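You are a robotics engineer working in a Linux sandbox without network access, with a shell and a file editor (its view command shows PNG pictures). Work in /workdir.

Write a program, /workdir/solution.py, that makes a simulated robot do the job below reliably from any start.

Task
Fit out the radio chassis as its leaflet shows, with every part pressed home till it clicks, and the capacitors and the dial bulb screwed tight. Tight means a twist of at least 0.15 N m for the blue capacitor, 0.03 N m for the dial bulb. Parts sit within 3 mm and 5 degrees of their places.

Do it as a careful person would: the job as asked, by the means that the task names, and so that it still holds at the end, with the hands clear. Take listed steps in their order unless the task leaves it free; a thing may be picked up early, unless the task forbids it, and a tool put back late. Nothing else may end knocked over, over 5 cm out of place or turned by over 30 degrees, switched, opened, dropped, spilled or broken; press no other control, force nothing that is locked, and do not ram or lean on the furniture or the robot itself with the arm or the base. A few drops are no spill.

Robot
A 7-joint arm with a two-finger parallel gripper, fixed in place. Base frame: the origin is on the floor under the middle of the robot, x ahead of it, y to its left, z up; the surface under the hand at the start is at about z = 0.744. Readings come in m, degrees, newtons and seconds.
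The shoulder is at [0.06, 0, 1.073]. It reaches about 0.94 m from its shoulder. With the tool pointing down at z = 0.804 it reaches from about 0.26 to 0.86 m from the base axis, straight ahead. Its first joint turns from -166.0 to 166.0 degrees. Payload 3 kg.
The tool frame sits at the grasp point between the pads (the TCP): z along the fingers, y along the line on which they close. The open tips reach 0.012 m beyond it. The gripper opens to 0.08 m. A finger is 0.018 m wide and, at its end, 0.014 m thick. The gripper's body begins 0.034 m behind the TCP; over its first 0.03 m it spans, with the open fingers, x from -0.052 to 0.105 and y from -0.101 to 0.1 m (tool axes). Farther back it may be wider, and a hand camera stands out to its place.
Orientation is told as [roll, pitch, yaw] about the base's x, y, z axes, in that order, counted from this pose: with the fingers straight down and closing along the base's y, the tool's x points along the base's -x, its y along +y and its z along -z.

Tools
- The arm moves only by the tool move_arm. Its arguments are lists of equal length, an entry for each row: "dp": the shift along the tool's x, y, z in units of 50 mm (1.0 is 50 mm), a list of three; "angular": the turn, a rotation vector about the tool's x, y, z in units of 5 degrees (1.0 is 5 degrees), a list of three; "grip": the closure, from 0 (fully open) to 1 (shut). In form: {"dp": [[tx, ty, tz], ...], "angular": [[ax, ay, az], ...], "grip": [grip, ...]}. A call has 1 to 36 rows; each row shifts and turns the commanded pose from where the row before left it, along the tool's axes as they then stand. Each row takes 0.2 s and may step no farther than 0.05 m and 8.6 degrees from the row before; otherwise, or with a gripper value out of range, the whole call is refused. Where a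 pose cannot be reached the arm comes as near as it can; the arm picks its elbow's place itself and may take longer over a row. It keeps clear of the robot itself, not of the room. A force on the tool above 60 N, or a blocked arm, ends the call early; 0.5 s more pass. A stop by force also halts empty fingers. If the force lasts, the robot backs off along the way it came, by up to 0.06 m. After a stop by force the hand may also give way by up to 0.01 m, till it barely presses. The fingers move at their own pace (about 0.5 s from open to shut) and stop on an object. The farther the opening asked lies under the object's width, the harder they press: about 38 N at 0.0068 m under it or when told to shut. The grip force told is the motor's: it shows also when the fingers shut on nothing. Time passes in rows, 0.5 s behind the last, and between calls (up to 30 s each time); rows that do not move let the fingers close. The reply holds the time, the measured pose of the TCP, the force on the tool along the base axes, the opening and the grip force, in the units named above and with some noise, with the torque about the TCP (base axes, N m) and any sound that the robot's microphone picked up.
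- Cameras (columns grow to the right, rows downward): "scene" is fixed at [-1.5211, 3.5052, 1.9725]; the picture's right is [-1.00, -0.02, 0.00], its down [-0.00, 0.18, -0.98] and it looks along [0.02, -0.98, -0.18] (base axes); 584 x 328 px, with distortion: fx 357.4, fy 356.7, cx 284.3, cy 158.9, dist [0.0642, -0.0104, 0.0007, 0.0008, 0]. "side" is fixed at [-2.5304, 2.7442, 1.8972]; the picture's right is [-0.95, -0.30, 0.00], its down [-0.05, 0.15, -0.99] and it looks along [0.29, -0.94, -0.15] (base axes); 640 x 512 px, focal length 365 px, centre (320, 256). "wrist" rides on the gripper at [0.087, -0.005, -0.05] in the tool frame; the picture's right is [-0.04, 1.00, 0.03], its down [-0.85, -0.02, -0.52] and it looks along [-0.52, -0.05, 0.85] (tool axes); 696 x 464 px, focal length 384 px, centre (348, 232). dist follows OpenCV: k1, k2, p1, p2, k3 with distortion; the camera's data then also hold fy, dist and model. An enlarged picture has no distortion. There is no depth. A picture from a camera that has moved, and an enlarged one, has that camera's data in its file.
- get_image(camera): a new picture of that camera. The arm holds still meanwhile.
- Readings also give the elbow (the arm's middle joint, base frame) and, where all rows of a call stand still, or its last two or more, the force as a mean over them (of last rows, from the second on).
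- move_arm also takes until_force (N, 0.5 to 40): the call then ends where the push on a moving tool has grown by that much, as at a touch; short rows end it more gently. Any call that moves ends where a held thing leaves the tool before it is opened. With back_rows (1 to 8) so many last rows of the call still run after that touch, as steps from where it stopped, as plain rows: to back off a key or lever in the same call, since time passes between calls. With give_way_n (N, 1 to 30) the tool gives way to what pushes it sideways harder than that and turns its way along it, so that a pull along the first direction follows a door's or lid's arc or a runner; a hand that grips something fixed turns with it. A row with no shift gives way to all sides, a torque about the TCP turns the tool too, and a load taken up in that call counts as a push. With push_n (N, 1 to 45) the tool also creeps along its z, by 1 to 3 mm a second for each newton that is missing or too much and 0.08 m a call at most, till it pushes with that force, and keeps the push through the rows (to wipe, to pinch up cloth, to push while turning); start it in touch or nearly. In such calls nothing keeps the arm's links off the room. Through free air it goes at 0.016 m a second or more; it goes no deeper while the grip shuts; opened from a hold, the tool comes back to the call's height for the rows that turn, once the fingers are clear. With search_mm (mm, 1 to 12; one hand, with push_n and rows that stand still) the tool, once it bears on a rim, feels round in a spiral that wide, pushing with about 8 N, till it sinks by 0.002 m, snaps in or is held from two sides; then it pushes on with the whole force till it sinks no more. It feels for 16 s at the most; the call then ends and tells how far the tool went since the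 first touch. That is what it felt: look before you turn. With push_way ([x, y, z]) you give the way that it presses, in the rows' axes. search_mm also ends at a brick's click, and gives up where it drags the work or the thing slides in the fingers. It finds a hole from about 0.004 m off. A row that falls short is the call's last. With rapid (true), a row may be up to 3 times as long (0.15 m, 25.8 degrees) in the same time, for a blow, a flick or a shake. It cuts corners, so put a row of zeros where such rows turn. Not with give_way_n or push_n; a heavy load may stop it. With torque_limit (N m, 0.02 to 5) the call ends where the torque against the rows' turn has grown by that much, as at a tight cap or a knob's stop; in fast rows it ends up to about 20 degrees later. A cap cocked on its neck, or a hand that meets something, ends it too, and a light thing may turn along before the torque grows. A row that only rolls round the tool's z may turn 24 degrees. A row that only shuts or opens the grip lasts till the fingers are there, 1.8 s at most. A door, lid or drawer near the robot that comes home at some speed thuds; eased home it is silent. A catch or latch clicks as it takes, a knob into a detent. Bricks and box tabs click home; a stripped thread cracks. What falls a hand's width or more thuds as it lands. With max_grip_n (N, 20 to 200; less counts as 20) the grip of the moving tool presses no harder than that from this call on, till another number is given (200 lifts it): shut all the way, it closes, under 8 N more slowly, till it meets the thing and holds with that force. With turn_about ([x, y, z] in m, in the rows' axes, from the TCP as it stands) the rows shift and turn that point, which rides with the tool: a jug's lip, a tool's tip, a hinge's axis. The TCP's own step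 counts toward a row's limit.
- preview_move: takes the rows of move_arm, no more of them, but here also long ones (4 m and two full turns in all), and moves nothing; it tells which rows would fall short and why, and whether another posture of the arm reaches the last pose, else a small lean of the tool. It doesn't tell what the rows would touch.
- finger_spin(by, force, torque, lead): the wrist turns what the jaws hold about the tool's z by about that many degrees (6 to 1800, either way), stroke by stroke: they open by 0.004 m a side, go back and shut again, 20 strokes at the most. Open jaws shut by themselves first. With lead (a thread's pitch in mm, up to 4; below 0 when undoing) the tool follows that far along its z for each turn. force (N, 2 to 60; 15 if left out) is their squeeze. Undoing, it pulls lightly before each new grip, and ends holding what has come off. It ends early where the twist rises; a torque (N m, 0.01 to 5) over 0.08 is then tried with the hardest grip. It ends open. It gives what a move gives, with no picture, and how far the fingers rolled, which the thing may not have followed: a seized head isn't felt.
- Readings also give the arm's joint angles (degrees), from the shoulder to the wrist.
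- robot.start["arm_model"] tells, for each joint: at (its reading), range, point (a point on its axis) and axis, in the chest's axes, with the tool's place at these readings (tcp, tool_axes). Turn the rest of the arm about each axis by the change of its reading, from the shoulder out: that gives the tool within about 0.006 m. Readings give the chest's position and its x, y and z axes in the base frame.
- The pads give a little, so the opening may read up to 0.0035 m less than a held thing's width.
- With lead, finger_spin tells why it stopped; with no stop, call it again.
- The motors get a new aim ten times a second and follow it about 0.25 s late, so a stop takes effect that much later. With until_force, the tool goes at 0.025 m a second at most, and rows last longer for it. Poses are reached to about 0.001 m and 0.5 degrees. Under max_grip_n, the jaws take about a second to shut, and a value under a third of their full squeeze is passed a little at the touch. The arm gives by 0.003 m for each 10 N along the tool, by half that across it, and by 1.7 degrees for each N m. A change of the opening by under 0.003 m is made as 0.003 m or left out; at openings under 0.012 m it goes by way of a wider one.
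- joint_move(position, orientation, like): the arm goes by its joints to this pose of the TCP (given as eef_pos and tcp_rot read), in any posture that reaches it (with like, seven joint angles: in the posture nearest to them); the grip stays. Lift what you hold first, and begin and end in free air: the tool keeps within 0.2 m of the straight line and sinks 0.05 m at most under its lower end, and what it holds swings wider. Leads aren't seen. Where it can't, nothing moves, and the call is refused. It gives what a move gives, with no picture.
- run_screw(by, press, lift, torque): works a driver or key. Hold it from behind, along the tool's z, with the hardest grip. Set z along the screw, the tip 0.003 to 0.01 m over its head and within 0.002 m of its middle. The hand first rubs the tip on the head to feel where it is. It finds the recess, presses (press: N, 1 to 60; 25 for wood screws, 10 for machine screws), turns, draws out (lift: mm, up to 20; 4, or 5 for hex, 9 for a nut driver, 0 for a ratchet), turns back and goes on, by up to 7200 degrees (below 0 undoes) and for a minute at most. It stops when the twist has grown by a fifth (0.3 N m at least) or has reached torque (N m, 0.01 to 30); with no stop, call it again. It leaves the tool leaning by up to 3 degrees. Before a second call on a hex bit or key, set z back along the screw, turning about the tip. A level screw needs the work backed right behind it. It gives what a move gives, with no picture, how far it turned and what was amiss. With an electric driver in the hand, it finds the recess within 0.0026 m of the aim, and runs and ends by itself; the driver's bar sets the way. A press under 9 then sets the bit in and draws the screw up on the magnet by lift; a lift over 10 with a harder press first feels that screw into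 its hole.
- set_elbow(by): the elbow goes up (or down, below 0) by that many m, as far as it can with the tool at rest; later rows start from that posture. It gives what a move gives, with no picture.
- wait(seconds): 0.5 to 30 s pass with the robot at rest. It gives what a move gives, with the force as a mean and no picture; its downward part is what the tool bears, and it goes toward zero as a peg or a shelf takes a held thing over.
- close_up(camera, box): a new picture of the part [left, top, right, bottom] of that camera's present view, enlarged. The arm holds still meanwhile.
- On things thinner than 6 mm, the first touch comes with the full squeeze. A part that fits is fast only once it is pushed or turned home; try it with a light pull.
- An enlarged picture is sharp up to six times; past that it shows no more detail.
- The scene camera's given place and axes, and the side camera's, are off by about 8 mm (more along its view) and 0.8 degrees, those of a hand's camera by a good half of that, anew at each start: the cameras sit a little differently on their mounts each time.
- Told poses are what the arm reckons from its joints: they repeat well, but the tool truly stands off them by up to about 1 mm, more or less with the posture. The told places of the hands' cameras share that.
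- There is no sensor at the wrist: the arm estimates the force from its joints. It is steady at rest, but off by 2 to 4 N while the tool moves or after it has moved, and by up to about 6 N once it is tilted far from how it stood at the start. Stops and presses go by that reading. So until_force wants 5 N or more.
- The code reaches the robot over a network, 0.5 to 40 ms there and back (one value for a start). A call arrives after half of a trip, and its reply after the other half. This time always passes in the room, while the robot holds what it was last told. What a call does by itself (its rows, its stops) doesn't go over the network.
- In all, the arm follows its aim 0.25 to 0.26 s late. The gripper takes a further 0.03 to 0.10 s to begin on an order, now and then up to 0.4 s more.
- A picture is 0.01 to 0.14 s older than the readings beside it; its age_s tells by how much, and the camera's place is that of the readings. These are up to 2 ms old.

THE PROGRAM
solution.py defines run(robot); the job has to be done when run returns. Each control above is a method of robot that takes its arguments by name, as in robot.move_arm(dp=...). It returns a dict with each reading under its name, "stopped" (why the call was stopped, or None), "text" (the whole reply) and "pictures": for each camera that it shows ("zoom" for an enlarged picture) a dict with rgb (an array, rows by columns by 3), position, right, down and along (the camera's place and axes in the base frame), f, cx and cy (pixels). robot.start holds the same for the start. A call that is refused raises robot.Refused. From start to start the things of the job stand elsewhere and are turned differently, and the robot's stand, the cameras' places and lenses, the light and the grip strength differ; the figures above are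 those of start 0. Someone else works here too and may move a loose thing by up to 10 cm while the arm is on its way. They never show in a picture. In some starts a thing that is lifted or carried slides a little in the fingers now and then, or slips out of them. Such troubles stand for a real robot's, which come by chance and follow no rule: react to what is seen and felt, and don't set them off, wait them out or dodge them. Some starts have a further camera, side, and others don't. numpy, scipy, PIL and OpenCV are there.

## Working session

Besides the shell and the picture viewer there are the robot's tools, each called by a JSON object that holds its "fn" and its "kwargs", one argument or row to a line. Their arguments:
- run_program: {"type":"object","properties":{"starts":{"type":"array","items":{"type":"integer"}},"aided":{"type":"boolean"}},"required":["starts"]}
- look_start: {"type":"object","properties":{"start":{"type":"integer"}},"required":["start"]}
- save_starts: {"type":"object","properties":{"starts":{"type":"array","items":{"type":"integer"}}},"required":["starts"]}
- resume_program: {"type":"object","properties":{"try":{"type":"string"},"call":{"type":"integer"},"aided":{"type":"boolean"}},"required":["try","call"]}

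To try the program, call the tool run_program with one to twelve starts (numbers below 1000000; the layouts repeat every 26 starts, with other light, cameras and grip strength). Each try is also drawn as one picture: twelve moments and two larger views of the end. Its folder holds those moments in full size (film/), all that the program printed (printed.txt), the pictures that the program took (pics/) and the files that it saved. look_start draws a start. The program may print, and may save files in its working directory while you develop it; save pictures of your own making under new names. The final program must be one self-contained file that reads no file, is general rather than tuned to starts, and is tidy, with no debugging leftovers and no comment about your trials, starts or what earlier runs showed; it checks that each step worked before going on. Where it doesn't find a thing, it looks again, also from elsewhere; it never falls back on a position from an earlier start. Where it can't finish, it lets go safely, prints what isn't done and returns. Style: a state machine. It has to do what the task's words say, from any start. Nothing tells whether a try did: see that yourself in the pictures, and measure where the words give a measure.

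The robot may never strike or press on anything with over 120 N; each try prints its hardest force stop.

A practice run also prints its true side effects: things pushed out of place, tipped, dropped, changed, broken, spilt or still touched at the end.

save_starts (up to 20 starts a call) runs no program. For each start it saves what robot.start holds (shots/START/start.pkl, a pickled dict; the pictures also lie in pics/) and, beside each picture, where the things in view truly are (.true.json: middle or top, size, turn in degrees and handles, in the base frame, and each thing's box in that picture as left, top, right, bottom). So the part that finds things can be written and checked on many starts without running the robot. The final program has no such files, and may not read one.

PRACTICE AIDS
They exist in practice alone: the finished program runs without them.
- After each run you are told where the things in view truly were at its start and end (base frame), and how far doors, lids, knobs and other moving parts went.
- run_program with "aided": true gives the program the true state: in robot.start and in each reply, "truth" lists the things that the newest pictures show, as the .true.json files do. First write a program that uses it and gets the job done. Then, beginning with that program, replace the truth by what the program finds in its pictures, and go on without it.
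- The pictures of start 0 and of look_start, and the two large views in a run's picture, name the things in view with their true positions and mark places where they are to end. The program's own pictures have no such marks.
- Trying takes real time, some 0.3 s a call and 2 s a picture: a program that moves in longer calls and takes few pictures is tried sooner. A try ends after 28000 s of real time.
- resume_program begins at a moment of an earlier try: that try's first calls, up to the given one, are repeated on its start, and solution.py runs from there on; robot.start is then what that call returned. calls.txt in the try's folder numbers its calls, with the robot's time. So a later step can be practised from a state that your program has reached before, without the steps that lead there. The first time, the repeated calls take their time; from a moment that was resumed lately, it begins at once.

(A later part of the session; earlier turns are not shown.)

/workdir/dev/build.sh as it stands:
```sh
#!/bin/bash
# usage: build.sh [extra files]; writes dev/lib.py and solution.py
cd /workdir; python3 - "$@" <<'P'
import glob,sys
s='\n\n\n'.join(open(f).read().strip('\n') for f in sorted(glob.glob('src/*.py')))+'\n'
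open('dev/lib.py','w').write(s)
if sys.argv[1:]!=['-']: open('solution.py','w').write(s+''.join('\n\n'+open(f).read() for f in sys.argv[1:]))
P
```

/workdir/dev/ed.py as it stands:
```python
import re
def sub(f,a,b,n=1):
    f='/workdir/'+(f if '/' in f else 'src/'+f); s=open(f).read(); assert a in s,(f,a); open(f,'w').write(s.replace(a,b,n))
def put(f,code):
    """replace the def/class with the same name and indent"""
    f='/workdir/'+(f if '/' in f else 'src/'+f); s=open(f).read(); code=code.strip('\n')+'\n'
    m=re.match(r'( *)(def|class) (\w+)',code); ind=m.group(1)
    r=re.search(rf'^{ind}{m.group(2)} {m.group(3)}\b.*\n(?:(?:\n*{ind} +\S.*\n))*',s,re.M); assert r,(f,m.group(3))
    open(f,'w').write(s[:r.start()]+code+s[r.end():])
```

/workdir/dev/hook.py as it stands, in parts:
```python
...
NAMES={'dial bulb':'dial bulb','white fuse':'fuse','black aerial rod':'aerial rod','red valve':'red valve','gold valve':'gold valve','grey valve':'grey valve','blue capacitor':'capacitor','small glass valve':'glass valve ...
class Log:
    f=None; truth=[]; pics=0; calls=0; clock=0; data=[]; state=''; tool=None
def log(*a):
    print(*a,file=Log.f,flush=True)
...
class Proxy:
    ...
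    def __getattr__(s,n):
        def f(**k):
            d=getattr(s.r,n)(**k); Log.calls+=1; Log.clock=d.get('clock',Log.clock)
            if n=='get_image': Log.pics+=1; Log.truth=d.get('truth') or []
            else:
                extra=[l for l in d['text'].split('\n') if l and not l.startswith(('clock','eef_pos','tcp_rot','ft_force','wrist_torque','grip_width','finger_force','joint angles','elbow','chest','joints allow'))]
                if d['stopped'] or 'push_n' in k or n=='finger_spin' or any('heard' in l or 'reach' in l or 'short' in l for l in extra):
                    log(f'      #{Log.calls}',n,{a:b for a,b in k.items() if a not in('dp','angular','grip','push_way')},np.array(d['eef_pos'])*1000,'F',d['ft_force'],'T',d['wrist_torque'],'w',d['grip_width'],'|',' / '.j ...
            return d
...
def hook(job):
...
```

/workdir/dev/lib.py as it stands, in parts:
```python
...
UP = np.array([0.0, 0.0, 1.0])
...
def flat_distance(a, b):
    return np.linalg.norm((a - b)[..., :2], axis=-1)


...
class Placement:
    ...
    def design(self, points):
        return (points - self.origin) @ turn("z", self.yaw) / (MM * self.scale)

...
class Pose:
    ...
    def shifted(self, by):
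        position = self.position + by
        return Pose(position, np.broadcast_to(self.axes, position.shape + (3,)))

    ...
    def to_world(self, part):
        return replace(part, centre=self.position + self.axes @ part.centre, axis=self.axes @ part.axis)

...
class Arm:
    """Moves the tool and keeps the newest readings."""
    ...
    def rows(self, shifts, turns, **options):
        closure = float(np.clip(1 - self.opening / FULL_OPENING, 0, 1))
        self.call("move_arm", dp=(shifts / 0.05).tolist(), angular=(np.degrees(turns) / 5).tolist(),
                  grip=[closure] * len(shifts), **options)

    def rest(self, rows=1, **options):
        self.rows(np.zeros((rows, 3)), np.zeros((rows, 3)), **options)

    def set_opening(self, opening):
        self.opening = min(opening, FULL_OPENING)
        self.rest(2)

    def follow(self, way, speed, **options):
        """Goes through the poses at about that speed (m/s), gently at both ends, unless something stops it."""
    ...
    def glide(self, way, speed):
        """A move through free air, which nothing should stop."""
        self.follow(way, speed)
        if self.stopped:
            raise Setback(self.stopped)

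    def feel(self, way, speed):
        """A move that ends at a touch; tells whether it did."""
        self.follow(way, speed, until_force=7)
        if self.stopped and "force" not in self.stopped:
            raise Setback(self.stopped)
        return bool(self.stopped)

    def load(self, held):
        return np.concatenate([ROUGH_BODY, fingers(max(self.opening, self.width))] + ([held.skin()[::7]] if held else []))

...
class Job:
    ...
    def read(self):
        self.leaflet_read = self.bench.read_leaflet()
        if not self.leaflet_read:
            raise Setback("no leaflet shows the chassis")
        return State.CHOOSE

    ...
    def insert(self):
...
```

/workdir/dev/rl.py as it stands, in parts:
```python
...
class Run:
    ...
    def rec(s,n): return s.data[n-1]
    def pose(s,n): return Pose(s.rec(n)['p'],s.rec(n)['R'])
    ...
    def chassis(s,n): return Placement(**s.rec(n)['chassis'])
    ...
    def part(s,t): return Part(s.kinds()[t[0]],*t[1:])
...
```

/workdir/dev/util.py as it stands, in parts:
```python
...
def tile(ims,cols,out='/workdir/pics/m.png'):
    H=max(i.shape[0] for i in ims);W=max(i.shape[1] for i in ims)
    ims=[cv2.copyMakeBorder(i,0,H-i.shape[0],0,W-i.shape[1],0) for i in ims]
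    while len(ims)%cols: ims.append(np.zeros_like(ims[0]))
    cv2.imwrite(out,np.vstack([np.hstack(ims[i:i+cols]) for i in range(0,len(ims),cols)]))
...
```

```bash
cd /workdir && python3 - <<'P'
import sys; sys.path.insert(0,'dev')
from ed import *
sub('dev/hook.py',"""            d=getattr(s.r,n)(**k); Log.calls+=1""","""            if Log.calls>=MAX_CALLS or time.time()-T0>MAX_REAL: raise SystemExit('dev limit')
            d=getattr(s.r,n)(**k); Log.calls+=1""")
sub('dev/hook.py',"class Log:","MAX_CALLS,MAX_REAL,T0=2500,100*60,time.time()\nclass Log:")
P
grep -n -A12 "INSERT screening can" runs/022_start9/log.txt | cut -c1-220; grep -n -A12 "INSERT glass" runs/022_start7/log.txt | cut -c1-220
```

```text
5335:[17842s #15131 p2673 cpu822] INSERT screening can
5336-   held screening can s0.52 tilt 1 (true 1) err [-0.2 -0.3  0.2] | prior  [-0.4  0.1  0.9] slid 0.6
5337-   chassis True moved [ 0.4 -0.1 -0. ] 0.06 err [-0.3 -0.4]
5338-   held screening can s0.61 tilt 0 (true 1) err [ 0.1 -0.2  0.5] | prior  [-0.2 -0.2  0.4] slid 0.3
5339-   chassis True moved [-0.3  0.1 -0.1] -0.12 err [-0.6 -0.4]
5340-      #15142 move_arm {'until_force': 7} [540. 169. 845.] F [-1.5, -3.7, -0.9] T [0.7, -0.3, 0.19] w 0.0302 | stopped in row 16: UF
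5341-   short 1.3 aside [-0.1 -0. ]
5342-[17859s #15142 p2675 cpu822] PRESS screening can
5343-      #15143 move_arm {'push_n': 10} [540.  168.8 843.8] F [-3.6, -3.9, 9.7] T [0.73, -0.09, 0.11] w 0.0302 | mean force: [-3.29, -4.11, 8.53] / heard: snap
5344-[17864s #15145 p2675 cpu822] CHECK screening can
5345-   chassis True moved [ 0.  -0.   0.1] 0.04 err [-0.6 -0.4]
5346-   check screening can s0.47 tilt 1 (true 0) err [ 0.2 -0.1 -0.3] design [-128.   -63.8   79.7]
5347-[17865s #15147 p2676 cpu822] INSPECT screening can
--
5367:[17948s #15209 p2686 cpu825] INSERT screening can
5368-   held screening can s0.49 tilt 1 (true 1) err [-0.  -0.   0.2] | prior  [0.1 0.2 0.4] slid 0.9
5369-   chassis True moved [-0.1 -0.   0.2] 0.1 err [-0.7 -0.4]
5370-   held screening can s0.55 tilt 0 (true 1) err [-0.3 -0.5 -0.1] | prior  [-0.6 -0.2  0.4] slid 0.4
5371-   chassis True moved [ 0.1  0.  -0.2] -0.06 err [-0.6 -0.4]
5372-      #15220 move_arm {'until_force': 7} [561.2  50.2 845.8] F [-1.5, -3.8, -0.6] T [0.7, -0.17, 0.07] w 0.0293 | stopped in row 16: UF
5373-   short 1.8 aside [ 0.3 -0.1]
5374-[17964s #15220 p2688 cpu825] PRESS screening can
5375-      #15221 move_arm {'push_n': 10} [561.2  50.2 844.5] F [-2.5, -3.8, 8.0] T [0.7, 0.0, 0.18] w 0.0293 | mean force: [-3.1, -3.97, 7.69] / heard: snap
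5376-[17968s #15223 p2688 cpu825] CHECK screening can
5377-   chassis False moved [0. 0. 0.] 0.0 err [-0.6 -0.4]
5378-   check screening can s0.41 tilt 1 (true 0) err [ 0.2  0.1 -0. ] design [ -0.  -63.9  80. ]
5379-[17970s #15225 p2689 cpu826] INSPECT screening can
--
5399:[18056s #15285 p2699 cpu829] INSERT screening can
5400-   held screening can s0.51 tilt 0 (true 0) err [-0.4 -0.2  0.1] | prior  [-0.2  0.   0.7] slid 0.7
5401-   chassis True moved [ 0.3  0.4 -0.1] 0.1 err [-0.3  0. ]
5402-   held screening can s0.69 tilt 0 (true 0) err [-0.1 -0.3  0.1] | prior  [-0.1 -0.1  0.1] slid 0.2
5403-   chassis True moved [-0.2 -0.3  0.1] -0.11 err [-0.5 -0.2]
5404-      #15296 move_arm {'until_force': 7} [582.2 -68.2 845.5] F [-1.1, -4.1, -1.9] T [0.65, -0.05, 0.21] w 0.0295 | stopped in row 16: UF
5405-   short 1.5 aside [0.  0.3]
5406-[18071s #15296 p2701 cpu829] PRESS screening can
5407-      #15297 move_arm {'push_n': 10} [583.4 -68.5 845.3] F [-2.0, -4.1, 8.9] T [0.67, -0.11, 0.2] w 0.0293 | mean force: [-2.94, -3.75, 9.0]
5408-      #15298 move_arm {'push_n': 18} [583.9 -68.7 845.1] F [-4.1, -3.6, 17.7] T [0.69, 0.09, 0.23] w 0.0293 | mean force: [-4.15, -3.42, 16.62]
5409-      #15299 move_arm {'push_n': 26} [582.9 -68.7 844. ] F [-12.2, -4.1, 27.6] T [0.53, -0.03, 0.13] w 0.0295 | mean force: [-9.45, -2.61, 24.49] / heard: snap
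5410-[18079s #15301 p2701 cpu829] CHECK screening can
5411-   chassis True moved [ 0.1 -0.3  0.1] -0.02 err [-0.4 -0.5]
257:[1181s #692 p141 cpu60] INSERT glass valve
258-   held glass valve s0.57 tilt 0 (true 1) err [-1.6  0.6 -0.1] | prior  [-2.2  0.9 -0.4] slid 0.7
259-   chassis True moved [-0.3  0.   0.4] 0.13 err [0.4 0.9]
260-   held glass valve s0.62 tilt 0 (true 0) err [-2.1  0.2 -0.5] | prior  [-1.9  0.3 -0.5] slid 0.2
261-   chassis True moved [ 0.3 -0.4 -0.1] 0.04 err [0.8 0.5]
262-      #703 move_arm {'until_force': 7} [ 684.  -254.2  846.7] F [-0.6, 1.5, 1.7] T [-0.24, -0.09, -0.16] w 0.0181 | stopped in row 11: UF
263-   short 6.6 aside [ 0.4 -0.9]
264-[1195s #703 p143 cpu60] PRESS glass valve
265-      #704 move_arm {'push_n': 10} [ 684.2 -253.7  844.3] F [-4.4, 3.1, 8.2] T [-0.15, -0.21, -0.14] w 0.0181 | mean force: [-3.47, 2.44, 6.85]
266-      #705 move_arm {'push_n': 18} [ 684.3 -253.8  839.5] F [-5.0, 2.5, 16.7] T [-0.09, 0.16, -0.01] w 0.0181 | mean force: [-5.5, 2.76, 12.52] / heard: snap
267-[1201s #707 p143 cpu60] CHECK glass valve
268-   chassis True moved [0.2 0.2 0.1] -0.03 err [1.  0.7]
269-   check glass valve s0.53 tilt 0 (true 0) err [2.  0.5 0.4] design [-128.4  -64.3   77.7]
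--
290:[1290s #771 p154 cpu69] INSERT glass valve
291-   held glass valve s0.73 tilt 1 (true 0) err [-2.6  0.9  0.1] | prior  [-0.   0.1 -1.5] slid 3.7
292-   chassis True moved [ 0.1 -0.1 -0.1] -0.04 err [1.1 0.7]
293-   held glass valve s0.64 tilt 0 (true 1) err [-3.2  0.2  0.8] | prior  [-3.5  0.2  0.6] slid 0.4
294-   chassis True moved [ 0.1 -0.3 -0.1] -0.0 err [1.2 0.3]
295-      #782 move_arm {'until_force': 7} [ 701.9 -135.2  844.3] F [-1.6, 0.0, 1.0] T [0.04, -0.23, -0.04] w 0.0181 | stopped in row 12: UF
296-   short 3.8 aside [ 1.  -0.2]
297-[1305s #782 p156 cpu69] PRESS glass valve
298-      #783 move_arm {'push_n': 10} [ 701.7 -135.2  843. ] F [-2.6, 0.3, 8.4] T [-0.14, -0.2, -0.06] w 0.0181 | mean force: [-2.3, 0.31, 7.16]
299-      #784 move_arm {'push_n': 18} [ 702.1 -135.1  838.7] F [-6.2, 1.1, 17.8] T [0.05, -0.07, -0.07] w 0.0181 | mean force: [-4.39, 1.06, 13.46] / heard: snap
300-[1311s #786 p156 cpu69] CHECK glass valve
301-   chassis True moved [-0.   0.2 -0.1] 0.0 err [1.2 0.5]
302-   check glass valve s0.54 tilt 1 (true 1) err [ 1.9  0.3 -0.5] design [ -0.3 -64.3  77. ]
--
330:[1541s #966 p206 cpu88] INSERT glass valve
331-   held glass valve s0.64 tilt 0 (true 1) err [-0.7 -0.8 -0.6] | prior  [-0.6 -1.1 -1.5] slid 0.4
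332-   chassis True moved [-0.5 -0.2  0.1] -0.01 err [0.7 0.3]
333-   held glass valve s0.60 tilt 0 (true 1) err [-1.1 -0.4 -0.8] | prior  [-1.3 -0.7 -0.6] slid 0.2
334-   chassis True moved [-0.   0.   0.2] -0.03 err [0.6 0.3]
335-      #977 move_arm {'until_force': 7} [723.7 -15.7 845.4] F [-1.7, 1.3, 1.6] T [-0.14, -0.26, -0.06] w 0.0181 | stopped in row 11: UF
336-   short 7.0 aside [0.5 0.1]
337-[1557s #977 p208 cpu89] PRESS glass valve
338-      #978 move_arm {'push_n': 10} [723.3 -15.9 844.3] F [-1.9, 1.8, 8.6] T [-0.12, -0.12, 0.03] w 0.0181 | mean force: [-2.1, 1.67, 7.26]
339-      #979 move_arm {'push_n': 18} [723.4 -15.8 838.1] F [-7.0, 1.3, 16.1] T [-0.23, -0.06, -0.11] w 0.0181 | mean force: [-5.68, 1.44, 12.58] / heard: snap
340-[1562s #981 p208 cpu89] CHECK glass valve
341-   chassis True moved [ 0.1  0.1 -0.2] -0.01 err [0.7 0.5]
342-   check glass valve s0.62 tilt 0 (true 1) err [ 0.1  0.7 -0.2] design [128.3 -64.1  77.3]
```

```bash
cd /workdir && export OMP_NUM_THREADS=1 && cat > dev/t26.py <<'P'
from rl import *
import re
for name in ('022_start7','022_start9'):
    R=Run(name); t=open(R.dir+'/log.txt').read()
    for m in re.finditer(r'#\d+ p(\d+) cpu\d+\] PRESS (screening can|coil|glass valve)\n((?:   .*\n)*)',t):
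        n=int(m[1]); r=R.rec(n); P=[np.array(x.split(),float)/1000 for x in re.findall(r"\} \[([^\]]*)\] F",m[3])]
        h=R.pose(n).to_world(R.part(r['held'])); T=min(r['truth'],key=lambda t:np.linalg.norm(t['centre']-h.centre)); C=[t for t in r['truth'] if 'chassis' in t['name']][0]
        ch=R.chassis(n); ch=replace(ch,origin=np.append(C['centre'][:2],ch.origin[2]))
        if not P: continue
        print(name,m[2],ch.design(T['centre']+P[-1]-r['p']).round(1),'snap' in m[3],{k:v for k,v in T.items() if k not in('centre','box','name')},C.get('yaw'),C['centre'])
P
cd dev && python3 t26.py
```

```text
022_start7 glass valve [-128.9  -63.6   77.1] True {'size': [0.02, 0.02, 0.056], 'yaw': -121.0, 'tilt': 0, 'foot_top_z': [0.812, 0.868]} 81.0 [0.643, -0.125, 0.795]
022_start7 glass valve [ -0.3 -63.2  77.3] True {'size': [0.02, 0.02, 0.056], 'yaw': -120.0, 'tilt': 1, 'foot_top_z': [0.812, 0.869]} 81.0 [0.643, -0.125, 0.795]
022_start7 glass valve [127.3 -65.5  77.5] True {'size': [0.02, 0.02, 0.056], 'yaw': 30.0, 'tilt': 1, 'foot_top_z': [0.81, 0.867]} 81.0 [0.643, -0.125, 0.795]
022_start7 coil [-63.8 -64.1  80. ] True {'size': [0.03, 0.03, 0.06], 'yaw': 41.0, 'tilt': 1, 'foot_top_z': [0.808, 0.869]} 81.0 [0.643, -0.125, 0.795]
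022_start7 coil [ 64.5 -64.2  80.1] True {'size': [0.03, 0.03, 0.06], 'yaw': -152.0, 'tilt': 1, 'foot_top_z': [0.807, 0.868]} 80.0 [0.643, -0.125, 0.795]
022_start7 screening can [-127.7  -64.3   78. ] False {'size': [0.031, 0.031, 0.064], 'yaw': -52.0, 'tilt': 1, 'foot_top_z': [0.812, 0.877]} 80.0 [0.643, -0.125, 0.795]
022_start7 screening can [-128.1  -64.9   77.6] False {'size': [0.031, 0.031, 0.064], 'yaw': -52.0, 'tilt': 1, 'foot_top_z': [0.81, 0.875]} 80.0 [0.643, -0.125, 0.795]
022_start7 screening can [-127.5  -64.7   78.4] False {'size': [0.031, 0.031, 0.064], 'yaw': -30.0, 'tilt': 1, 'foot_top_z': [0.811, 0.876]} 80.0 [0.643, -0.125, 0.795]
022_start7 screening can [-128.   -64.1   78. ] False {'size': [0.031, 0.031, 0.064], 'yaw': -29.0, 'tilt': 1, 'foot_top_z': [0.812, 0.876]} 80.0 [0.643, -0.125, 0.795]
022_start7 screening can [-128.9  -64.    77.9] False {'size': [0.031, 0.031, 0.064], 'yaw': -24.0, 'tilt': 1, 'foot_top_z': [0.815, 0.88]} 80.0 [0.643, -0.125, 0.795]
022_start7 screening can [-127.9  -63.8   78.7] False {'size': [0.031, 0.031, 0.064], 'yaw': -24.0, 'tilt': 1, 'foot_top_z': [0.812, 0.877]} 80.0 [0.643, -0.125, 0.795]
022_start7 screening can [-127.8  -63.7   77.8] False {'size': [0.031, 0.031, 0.064], 'yaw': -22.0, 'tilt': 1, 'foot_top_z': [0.812, 0.877]} 80.0 [0.643, -0.125, 0.795]
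022_start7 screening can [-127.2  -63.9   78.7] False {'size': [0.031, 0.031, 0.064], 'yaw': -22.0, 'tilt': 1, 'foot_top_z': [0.81, 0.875]} 80.0 [0.643, -0.125, 0.795]
022_start9 glass valve [-128.1  -64.1   78.8] True {'size': [0.02, 0.02, 0.057], 'yaw': -18.0, 'tilt': 1, 'foot_top_z': [0.809, 0.866]} -80.0 [0.621, 0.061, 0.794]
022_start9 glass valve [  1.2 -64.6  78.1] True {'size': [0.02, 0.02, 0.057], 'yaw': -117.0, 'tilt': 0, 'foot_top_z': [0.81, 0.866]} -80.0 [0.621, 0.061, 0.794]
022_start9 glass valve [128.5 -63.7  78.5] True {'size': [0.02, 0.02, 0.057], 'yaw': -155.0, 'tilt': 0, 'foot_top_z': [0.81, 0.866]} -80.0 [0.621, 0.061, 0.794]
022_start9 coil [-63.1 -64.8  79.8] True {'size': [0.03, 0.03, 0.06], 'yaw': 13.0, 'tilt': 0, 'foot_top_z': [0.807, 0.867]} -80.0 [0.621, 0.061, 0.794]
022_start9 coil [ 64.7 -64.3  79.9] True {'size': [0.03, 0.03, 0.06], 'yaw': -141.0, 'tilt': 0, 'foot_top_z': [0.807, 0.868]} -80.0 [0.621, 0.061, 0.794]
022_start9 screening can [-128.   -64.6   79.8] True {'size': [0.031, 0.031, 0.064], 'yaw': -59.0, 'tilt': 1, 'foot_top_z': [0.81, 0.875]} -80.0 [0.621, 0.061, 0.794]
022_start9 screening can [  0.2 -64.9  79.5] True {'size': [0.031, 0.031, 0.064], 'yaw': -63.0, 'tilt': 1, 'foot_top_z': [0.81, 0.874]} -80.0 [0.621, 0.061, 0.794]
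022_start9 screening can [128.1 -63.9  79.6] True {'size': [0.031, 0.031, 0.064], 'yaw': -106.0, 'tilt': 0, 'foot_top_z': [0.81, 0.874]} -80.0 [0.621, 0.061, 0.794]
```

```bash
cd /workdir && cat dev/r1.py | head -40; sed -n '1215,1230p' runs/022_start7/calls.txt | cut -c1-200; ls runs/022_start7; grep -n "snap" runs/022_start7/log.txt | cut -c1-200
```

```text
import pickle,numpy as np,sys,cv2
sys.path.insert(0,'dev')
from base import *
from scipy.optimize import least_squares
def ba(D):
    S=[x for x in D['S'] if x['tag'] in('cal','grid')]
    sift=cv2.SIFT_create(1500,contrastThreshold=0.02); F=[sift.detectAndCompute(cv2.cvtColor(x['pic']['rgb'],cv2.COLOR_RGB2GRAY),None) for x in S]
    I=[];J=[];U=[];V=[]
    for i in range(len(S)):
        for j in range(i):
            for a,b in cv2.BFMatcher().knnMatch(F[i][1],F[j][1],2):
                if a.distance<0.6*b.distance: I.append(i);J.append(j);U.append(F[i][0][a.queryIdx].pt);V.append(F[j][0][a.trainIdx].pt)
    I,J,U,V=map(np.array,(I,J,U,V)); c=S[0]['pic']
    C=np.array([np.stack([x['pic'][k] for k in('right','down','along')],1) for x in S]); P=np.array([x['pic']['position'] for x in S])
    def res(x):
        C2=C@Rot.from_rotvec(x[3:6]).as_matrix(); P2=P+C@x[:3]
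        def ray(I,U):
            d=np.c_[(U-0.25+0.5-[c['cx'],c['cy']])/(c['f']*(1+x[6])),np.ones(len(U))]; d[:,:2]*=1+x[7]*(d[:,:2]**2).sum(1)[:,None]; d=np.einsum('nij,nj->ni',C2[I],d); return d/np.linalg.norm(d,axis=1)[:,None]
        n=np.cross(ray(I,U),ray(J,V)); return 1000*((P2[I]-P2[J])*n).sum(1)/np.linalg.norm(n,axis=1)
    x=np.zeros(8)
    for fs in(3,1,0.4): x=least_squares(res,x,loss='cauchy',f_scale=fs,x_scale=0.01).x
    print(len(I),np.median(np.abs(res(0*x))).round(2),np.median(np.abs(res(x))).round(2),(x[:3]*1000).round(1),np.degrees(x[3:6]).round(2),x[6:].round(4),c['f'],c.get('dist'))
    return x
if __name__=='__main__':
  for s in (0,1,5,8,13):
    D=pickle.load(open(f'data/s{s}.pkl','rb')); x=ba(D)
    m=mount(D['start']); print('   true mount',(m[0]+m[1]@x[:3]).round(4))
    if s!=8: continue
    ch=[t for t in D['T'] if t['name']=='radio chassis'][0]; sc=ch['size'][0]/0.32; out=[]
    for k in (0,1):
        c=dict([y for y in D['S'] if y['tag']=='cal'][k]['pic']); C=np.stack([c[k] for k in('right','down','along')],1)
        c['position']=c['position']+C@x[:3]; c['right'],c['down'],c['along']=(C@Rot.from_rotvec(x[3:6]).as_matrix()).T
        X,Y=np.meshgrid(np.arange(-900,900)/5e3,-np.arange(-550,550)/5e3)
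        W=np.stack([X,Y,0*X+0.04],-1)*sc@Rz(ch['yaw']).T+[*ch['centre'][:2],ch['foot_top_z'][0]]
        uv=(proj(c,W)-0.5).astype(np.float32); out.append(cv2.remap(c['rgb'][...,::-1],uv[...,0],uv[...,1],cv2.INTER_CUBIC))
    im=np.clip(0.9*out[0]+0.5*out[1],0,255).astype(np.uint8)
    for g in range(0,1800,100): im[:,g]=(0,255,0)
    for g in range(50,1100,100): im[g]=(0,255,0)
    cv2.imwrite('pics/m.png',im)
1215 1885.0 s get_image
1216 1885.8 s move_arm
1217 1886.9 s move_arm
1218 1890.0 s move_arm
1219 1891.1 s wait
1220 1891.1 s get_image
1221 1892.1 s move_arm
1222 1895.6 s move_arm
1223 1896.9 s move_arm
1224 1898.3 s move_arm
1225 1899.6 s move_arm
1226 1900.9 s move_arm
1227 1902.2 s move_arm
1228 1903.2 s move_arm
1229 1904.2 s move_arm
1230 1906.0 s move_arm
calls.txt
film
film.png
log.pkl
log.txt
pics
printed.txt
solution.py
53:      #224 move_arm {'push_n': 18} [ 625.7 -235.   819. ] F [-7.6, 3.1, 13.7] T [-0.19, -0.36, 0.02] w 0.0078 | mean force: [-7.72, 3.01, 14.62] / heard: snap
67:      #253 move_arm {'until_force': 7} [ 567.7 -215.   849.7] F [-2.1, 0.5, -0.4] T [0.22, -0.31, -0.11] w 0.0081 | heard: snap / stopped in row 11: UF
173:      #493 move_arm {'push_n': 18} [ 644.6 -119.6  863.8] F [-4.7, 1.5, 13.4] T [-0.24, -0.46, -0.08] w 0.0226 | mean force: [-4.57, 1.65, 11.72] / heard: snap
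205:      #570 move_arm {'push_n': 18} [591.9 -71.7 866.4] F [-2.8, 1.3, 15.3] T [-0.14, 0.09, -0.26] w 0.0218 | mean force: [-2.79, 1.74, 11.71] / heard: snap
232:      #627 move_arm {'push_n': 18} [ 582.9 -125.6  864.1] F [-3.3, 1.4, 13.9] T [-0.05, -0.11, -0.18] w 0.0218 | mean force: [-2.63, 0.71, 11.44] / heard: snap
266:      #705 move_arm {'push_n': 18} [ 684.3 -253.8  839.5] F [-5.0, 2.5, 16.7] T [-0.09, 0.16, -0.01] w 0.0181 | mean force: [-5.5, 2.76, 12.52] / heard: snap
299:      #784 move_arm {'push_n': 18} [ 702.1 -135.1  838.7] F [-6.2, 1.1, 17.8] T [0.05, -0.07, -0.07] w 0.0181 | mean force: [-4.39, 1.06, 13.46] / heard: snap
339:      #979 move_arm {'push_n': 18} [723.4 -15.8 838.1] F [-7.0, 1.3, 16.1] T [-0.23, -0.06, -0.11] w 0.0181 | mean force: [-5.68, 1.44, 12.58] / heard: snap
376:      #1066 move_arm {'push_n': 10} [ 693.3 -194.4  846. ] F [-2.4, 1.2, 9.0] T [-0.2, -0.26, -0.11] w 0.0296 | mean force: [-1.63, 1.12, 7.0] / heard: snap
415:      #1166 move_arm {'push_n': 10} [713.5 -75.2 844.5] F [-3.7, 0.7, 8.1] T [-0.04, -0.22, -0.03] w 0.03 | mean force: [-2.93, 0.8, 6.84] / heard: snap
```

```bash
cd /workdir && cat > dev/x0.py <<'P'
import pickle
np.set_printoptions(suppress=True,linewidth=200,precision=3,legacy='1.25')
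class P:
    def __init__(s,r,run):
        s.r=r; s.Refused=r.Refused; s.start=dict(pickle.load(open(f'/workdir/runs/{run}/log.pkl','rb'))['start']); s.start.update(r.start)
    def __getattr__(s,n): return getattr(s.r,n)
def say(a,t): print(t,(a.pose.position*1000).round(1),a.force,a.width,'clicks',a.clicks,a.stopped[:40],flush=True)
P
cat > dev/x1.py <<'P'
def run(robot):
    print(list(robot.start))
    a=Arm(P(robot,'022_start7')); a.opening=0; p0=a.pose
    def press(fs):
        for f in fs:
            if not a.clicks: a.rest(4,push_n=f); say(a,f'push{f}')
    press([10,18])
    for d in [1]*5+[-1]*10+[1]*5:
        if a.clicks: break
        a.rows(np.zeros((6,3)),np.tile([0,0,np.radians(d*4.5)],(6,1)),push_n=22); say(a,f'twist{d}')
    for k in (1,2):
        if a.clicks: break
        a.follow(a.pose.shifted(0.003*UP),0.01); a.feel(a.pose.shifted(0.08*UP),0.025); say(a,'up')
        if a.stopped: break
        g=p0.shifted(k*np.array([0.0196,0.119,0])); a.glide(g.shifted(0.08*UP),0.1); a.feel(g.shifted(0.02*UP),0.02); a.feel(g.shifted(-0.006*UP),0.007); say(a,'down'); press([10,18,26,34])
    a.set_opening(0.045); a.glide(a.pose.shifted(0.05*UP),0.05); robot.get_image(camera='wrist')
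P
dev/build.sh dev/x0.py dev/x1.py
```

```text
(no output)
```

{"fn": "resume_program", "kwargs": {
  "try": "022_start7",
  "call": 1222,
  "aided": true
}}

```text
start 7: the program ran to its end; ended at 1955 s after 32 calls; force stops 0; side effects: none; picture: runs/023_start7/film.png
truly, at the start (base frame, m): radio chassis middle [0.644, -0.126, 0.795], turned 80.0 degrees; red valve middle [0.506, 0.17, 0.762], turned 172.0 degrees; gold valve middle [0.826, 0.038, 0.762], turned -128.0 degrees; grey valve middle [0.566, 0.18, 0.762], turned 98.0 degrees; small glass valve middle [0.585, 0.259, 0.756], turned 82.0 degrees; small glass valve middle [0.529, 0.039, 0.756], turned 46.0 degrees; small glass valve middle [0.518, 0.107, 0.756], turned 129.0 degrees; copper coil middle [0.537, 0.269, 0.761], turned 142.0 degrees; copper coil middle [0.502, -0.101, 0.761], turned 167.0 degrees; blue capacitor middle [0.783, -0.274, 0.76], turned -151.0 degrees; dial bulb middle [0.463, -0.215, 0.753], turned 122.0 degrees; black aerial rod middle [0.722, -0.377, 0.774], turned 90.0 degrees
truly, at the end (base frame, m): radio chassis middle [0.643, -0.125, 0.795], turned 80.0 degrees; gold valve middle [0.591, -0.072, 0.833], turned -99.0 degrees; grey valve middle [0.644, -0.12, 0.833], turned -125.0 degrees; small glass valve middle [0.723, -0.016, 0.82], turned 30.0 degrees; small glass valve middle [0.682, -0.254, 0.82], turned -121.0 degrees; small glass valve middle [0.702, -0.135, 0.82], turned -120.0 degrees; screening can middle [0.703, -0.135, 0.821], turned -53.0 degrees; copper coil middle [0.693, -0.194, 0.822], turned 41.0 degrees; copper coil middle [0.712, -0.075, 0.822], turned -152.0 degrees; blue capacitor middle [0.654, -0.062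, 0.826], turned -96.0 degrees; blue capacitor middle [0.663, -0.004, 0.826], turned -150.0 degrees; dial bulb middle [0.635, -0.176, 0.808], turned 10.0 degrees; radio leaflet middle [0.944, -0.156, 0.889], turned -99.0 degrees; parts holder middle [0.62, -0.377, 0.761], turned -90.0 degrees; valve holder middle [0.708, 0.139, 0.754], turned -99.0 degrees; red locking wedge middle [0.792, 0.261, 0.763], turned -78.0 degrees
['stopped', 'text', 'clock', 'eef_pos', 'tcp_rot', 'ft_force', 'wrist_torque', 'grip_width', 'finger_force', 'joint angles', 'elbow', "joints allow a turn about the tool's z of", 'chest position', 'chest axes', 'stopped in row 15', 'truth', 'pictures', 'arm_model']
push10 [ 683.9 -252.8  849.2] [-3.6  2.4 10.2] 0.0292 clicks 0 
push18 [ 684.5 -252.9  849.2] [-5.8  4.3 17.3] 0.0292 clicks 0 
twist1 [ 684.5 -253.1  849.1] [-7.   4.2 23.1] 0.0292 clicks 0 
twist1 [ 684.4 -252.9  849. ] [-5.6  3.  22.6] 0.0292 clicks 0 
twist1 [ 684.5 -252.8  849. ] [-7.   5.  21.3] 0.0292 clicks 0 
twist1 [ 684.4 -252.9  848.9] [-6.8  4.1 20.8] 0.0292 clicks 0 
twist1 [ 684.2 -253.2  848.7] [-6.8  2.2 21.5] 0.0292 clicks 0 
twist-1 [ 684.2 -253.8  848.5] [-5.   0.3 20.1] 0.0292 clicks 0 
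twist-1 [ 684.2 -254.   848.6] [-7.4  3.5 23.9] 0.0292 clicks 0 
twist-1 [ 684.7 -253.6  848.7] [-5.9  3.3 21.3] 0.0292 clicks 0 
twist-1 [ 685.2 -253.1  849.3] [-6.5  3.  23. ] 0.0292 clicks 0 
twist-1 [ 685.2 -253.2  849.3] [-6.6  2.  21.4] 0.0292 clicks 0 
twist-1 [ 685.  -253.2  849.3] [-4.8  1.5 24.1] 0.0292 clicks 0 
twist-1 [ 684.7 -253.2  849.2] [-4.9  0.7 20.8] 0.0292 clicks 0 
twist-1 [ 684.5 -253.1  849.1] [-6.4  3.  21.6] 0.0292 clicks 0 
twist-1 [ 684.5 -253.3  849.1] [-6.1 -0.1 22.3] 0.0292 clicks 0 
twist-1 [ 684.2 -253.4  849.1] [-6.2  1.3 23.4] 0.0292 clicks 0 
twist1 [ 684.4 -253.1  849.1] [-5.5  1.1 22.4] 0.0292 clicks 0 
twist1 [ 684.4 -253.2  849. ] [-6.8  1.9 22.4] 0.0292 clicks 0 
twist1 [ 684.5 -253.5  848.9] [-7.3  2.2 23.8] 0.0292 clicks 0 
twist1 [ 684.4 -253.1  848.9] [-7.2  2.2 22.2] 0.0292 clicks 0 
twist1 [ 684.5 -253.1  848.9] [-7.1  1.7 24.9] 0.0292 clicks 0 
up [ 684.4 -252.2  919. ] [-1.6  1.8 -1.8] 0.0292 clicks 0 
down [ 703.3 -134.   850. ] [0.1 1.6 4.1] 0.0292 clicks 0 
push10 [ 703.7 -133.9  849.8] [-1.6  2.1  9.7] 0.0292 clicks 0 
push18 [ 703.6 -134.5  848.7] [-3.9  1.  16.1] 0.0292 clicks 1
```

```bash
cd /workdir && python3 - <<'P'
import sys; sys.path.insert(0,'dev')
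from ed import *
sub('dev/x0.py',"a.force,a.width","np.degrees(a.pose.axes[:2,2]).round(1),a.force,a.width")
P
cat > dev/x1.py <<'P'
def run(robot):
    a=Arm(robot); a.opening=0; p0=a.pose; say(a,'start')
    def press(fs):
        for f in fs:
            if not a.clicks: a.rest(4,push_n=f); say(a,f'push{f}')
    def truth():
        print([(t['name'],t['centre'],t['tilt'],t['foot_top_z']) for t in robot.get_image(camera='wrist')['truth'] if flat_distance(np.array(t['centre']),a.pose.position)<0.02])
    press([10,18,30]); truth()
    a.set_opening(0.045); say(a,'open'); truth(); a.glide(p0.shifted(0.03*UP),0.05); a.set_opening(0); a.feel(p0.shifted(0.005*UP),0.007); say(a,'tips'); press([10,18,26,34,44]); truth()
    a.glide(a.pose.shifted(0.05*UP),0.05); robot.get_image(camera='wrist')
P
dev/build.sh dev/x0.py dev/x1.py
```

```text
(no output)
```

{"fn": "resume_program", "kwargs": {
  "try": "022_start7",
  "call": 1222,
  "aided": true
}}

```text
start 7: the program ran to its end; ended at 1914 s after 17 calls; force stops 0; side effects: valve screen is still touched; picture: runs/024_start7/film.png
truly, at the start (base frame, m): radio chassis middle [0.644, -0.126, 0.795], turned 80.0 degrees; red valve middle [0.506, 0.17, 0.762], turned 172.0 degrees; gold valve middle [0.826, 0.038, 0.762], turned -128.0 degrees; grey valve middle [0.566, 0.18, 0.762], turned 98.0 degrees; small glass valve middle [0.585, 0.259, 0.756], turned 82.0 degrees; small glass valve middle [0.529, 0.039, 0.756], turned 46.0 degrees; small glass valve middle [0.518, 0.107, 0.756], turned 129.0 degrees; copper coil middle [0.537, 0.269, 0.761], turned 142.0 degrees; copper coil middle [0.502, -0.101, 0.761], turned 167.0 degrees; blue capacitor middle [0.783, -0.274, 0.76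], turned -151.0 degrees; dial bulb middle [0.463, -0.215, 0.753], turned 122.0 degrees; black aerial rod middle [0.722, -0.377, 0.774], turned 90.0 degrees
truly, at the end (base frame, m): radio chassis middle [0.643, -0.125, 0.795], turned 80.0 degrees; red valve middle [0.582, -0.126, 0.833], turned -103.0 degrees; grey valve middle [0.644, -0.12, 0.833], turned -125.0 degrees; small glass valve middle [0.723, -0.016, 0.82], turned 30.0 degrees; small glass valve middle [0.682, -0.254, 0.82], turned -121.0 degrees; small glass valve middle [0.702, -0.135, 0.82], turned -120.0 degrees; screening can middle [0.682, -0.252, 0.845], turned -52.0 degrees; copper coil middle [0.693, -0.194, 0.822], turned 41.0 degrees; copper coil middle [0.713, -0.075, 0.822], turned -152.0 degrees; dial bulb middle [0.635, -0.176, 0.808], turned 10.0 degrees; white fuse middle [0.625, -0.234, 0.805], turned 80.0 degrees; black aerial rod middle [0.567, -0.213, 0.843], turned -100.0 degrees; parts holder middle [0.62, -0.377, 0.761], turned -90.0 degrees; radio leaflet middle [0.944, -0.156, 0.889], turned -99.0 degrees; valve holder middle [0.708, 0.139, 0.754], turned -99.0 degrees
start [ 683.9 -252.5  852.1] [-1.2 -0.6] [-1.1  2.4 -0.9] 0.0292 clicks 0 stopped in row 15: the force on the tool
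push10 [ 683.9 -252.8  849.2] [-1.  -0.5] [-3.4  2.6 10.2] 0.0292 clicks 0 
push18 [ 684.6 -253.   849.2] [-0.9 -0.4] [-5.6  4.  17.2] 0.0292 clicks 0 
push30 [ 684.5 -253.1  849.1] [-0.6 -0.3] [-9.7  5.4 30.5] 0.0292 clicks 0 
[('screening can', [0.683, -0.253, 0.821], 1, [0.789, 0.853])]
open [ 684.6 -253.2  849. ] [-0.9 -0.3] [-0.7  3.5 -2.1] 0.0451 clicks 0 
[('screening can', [0.683, -0.254, 0.821], 0, [0.789, 0.853])]
tips [ 683.2 -251.6  863.7] [-2.  -0.5] [-2.2  2.1 -1.7] 0.0281 clicks 0 stopped in row 4: the force on the tool 
push10 [ 683.  -251.7  863.7] [-1.4 -0.3] [-2.3  2.5  9.4] 0.0281 clicks 0 
push18 [ 683.3 -251.9  863.7] [-1.5 -0. ] [-6.6  3.  18.7] 0.0281 clicks 0 
push26 [ 684.  -252.1  863.7] [-1.5  0.1] [-8.6  4.6 26.2] 0.0281 clicks 0 
push34 [ 684.  -252.3  863.6] [-1.3  0.3] [-10.5   5.2  34.8] 0.0281 clicks 0 
push44 [ 684.1 -252.6  863.6] [-1.3  0.5] [-13.8   6.1  43.7] 0.0281 clicks 0 
[('screening can', [0.683, -0.253, 0.821], 2, [0.789, 0.854])]
```

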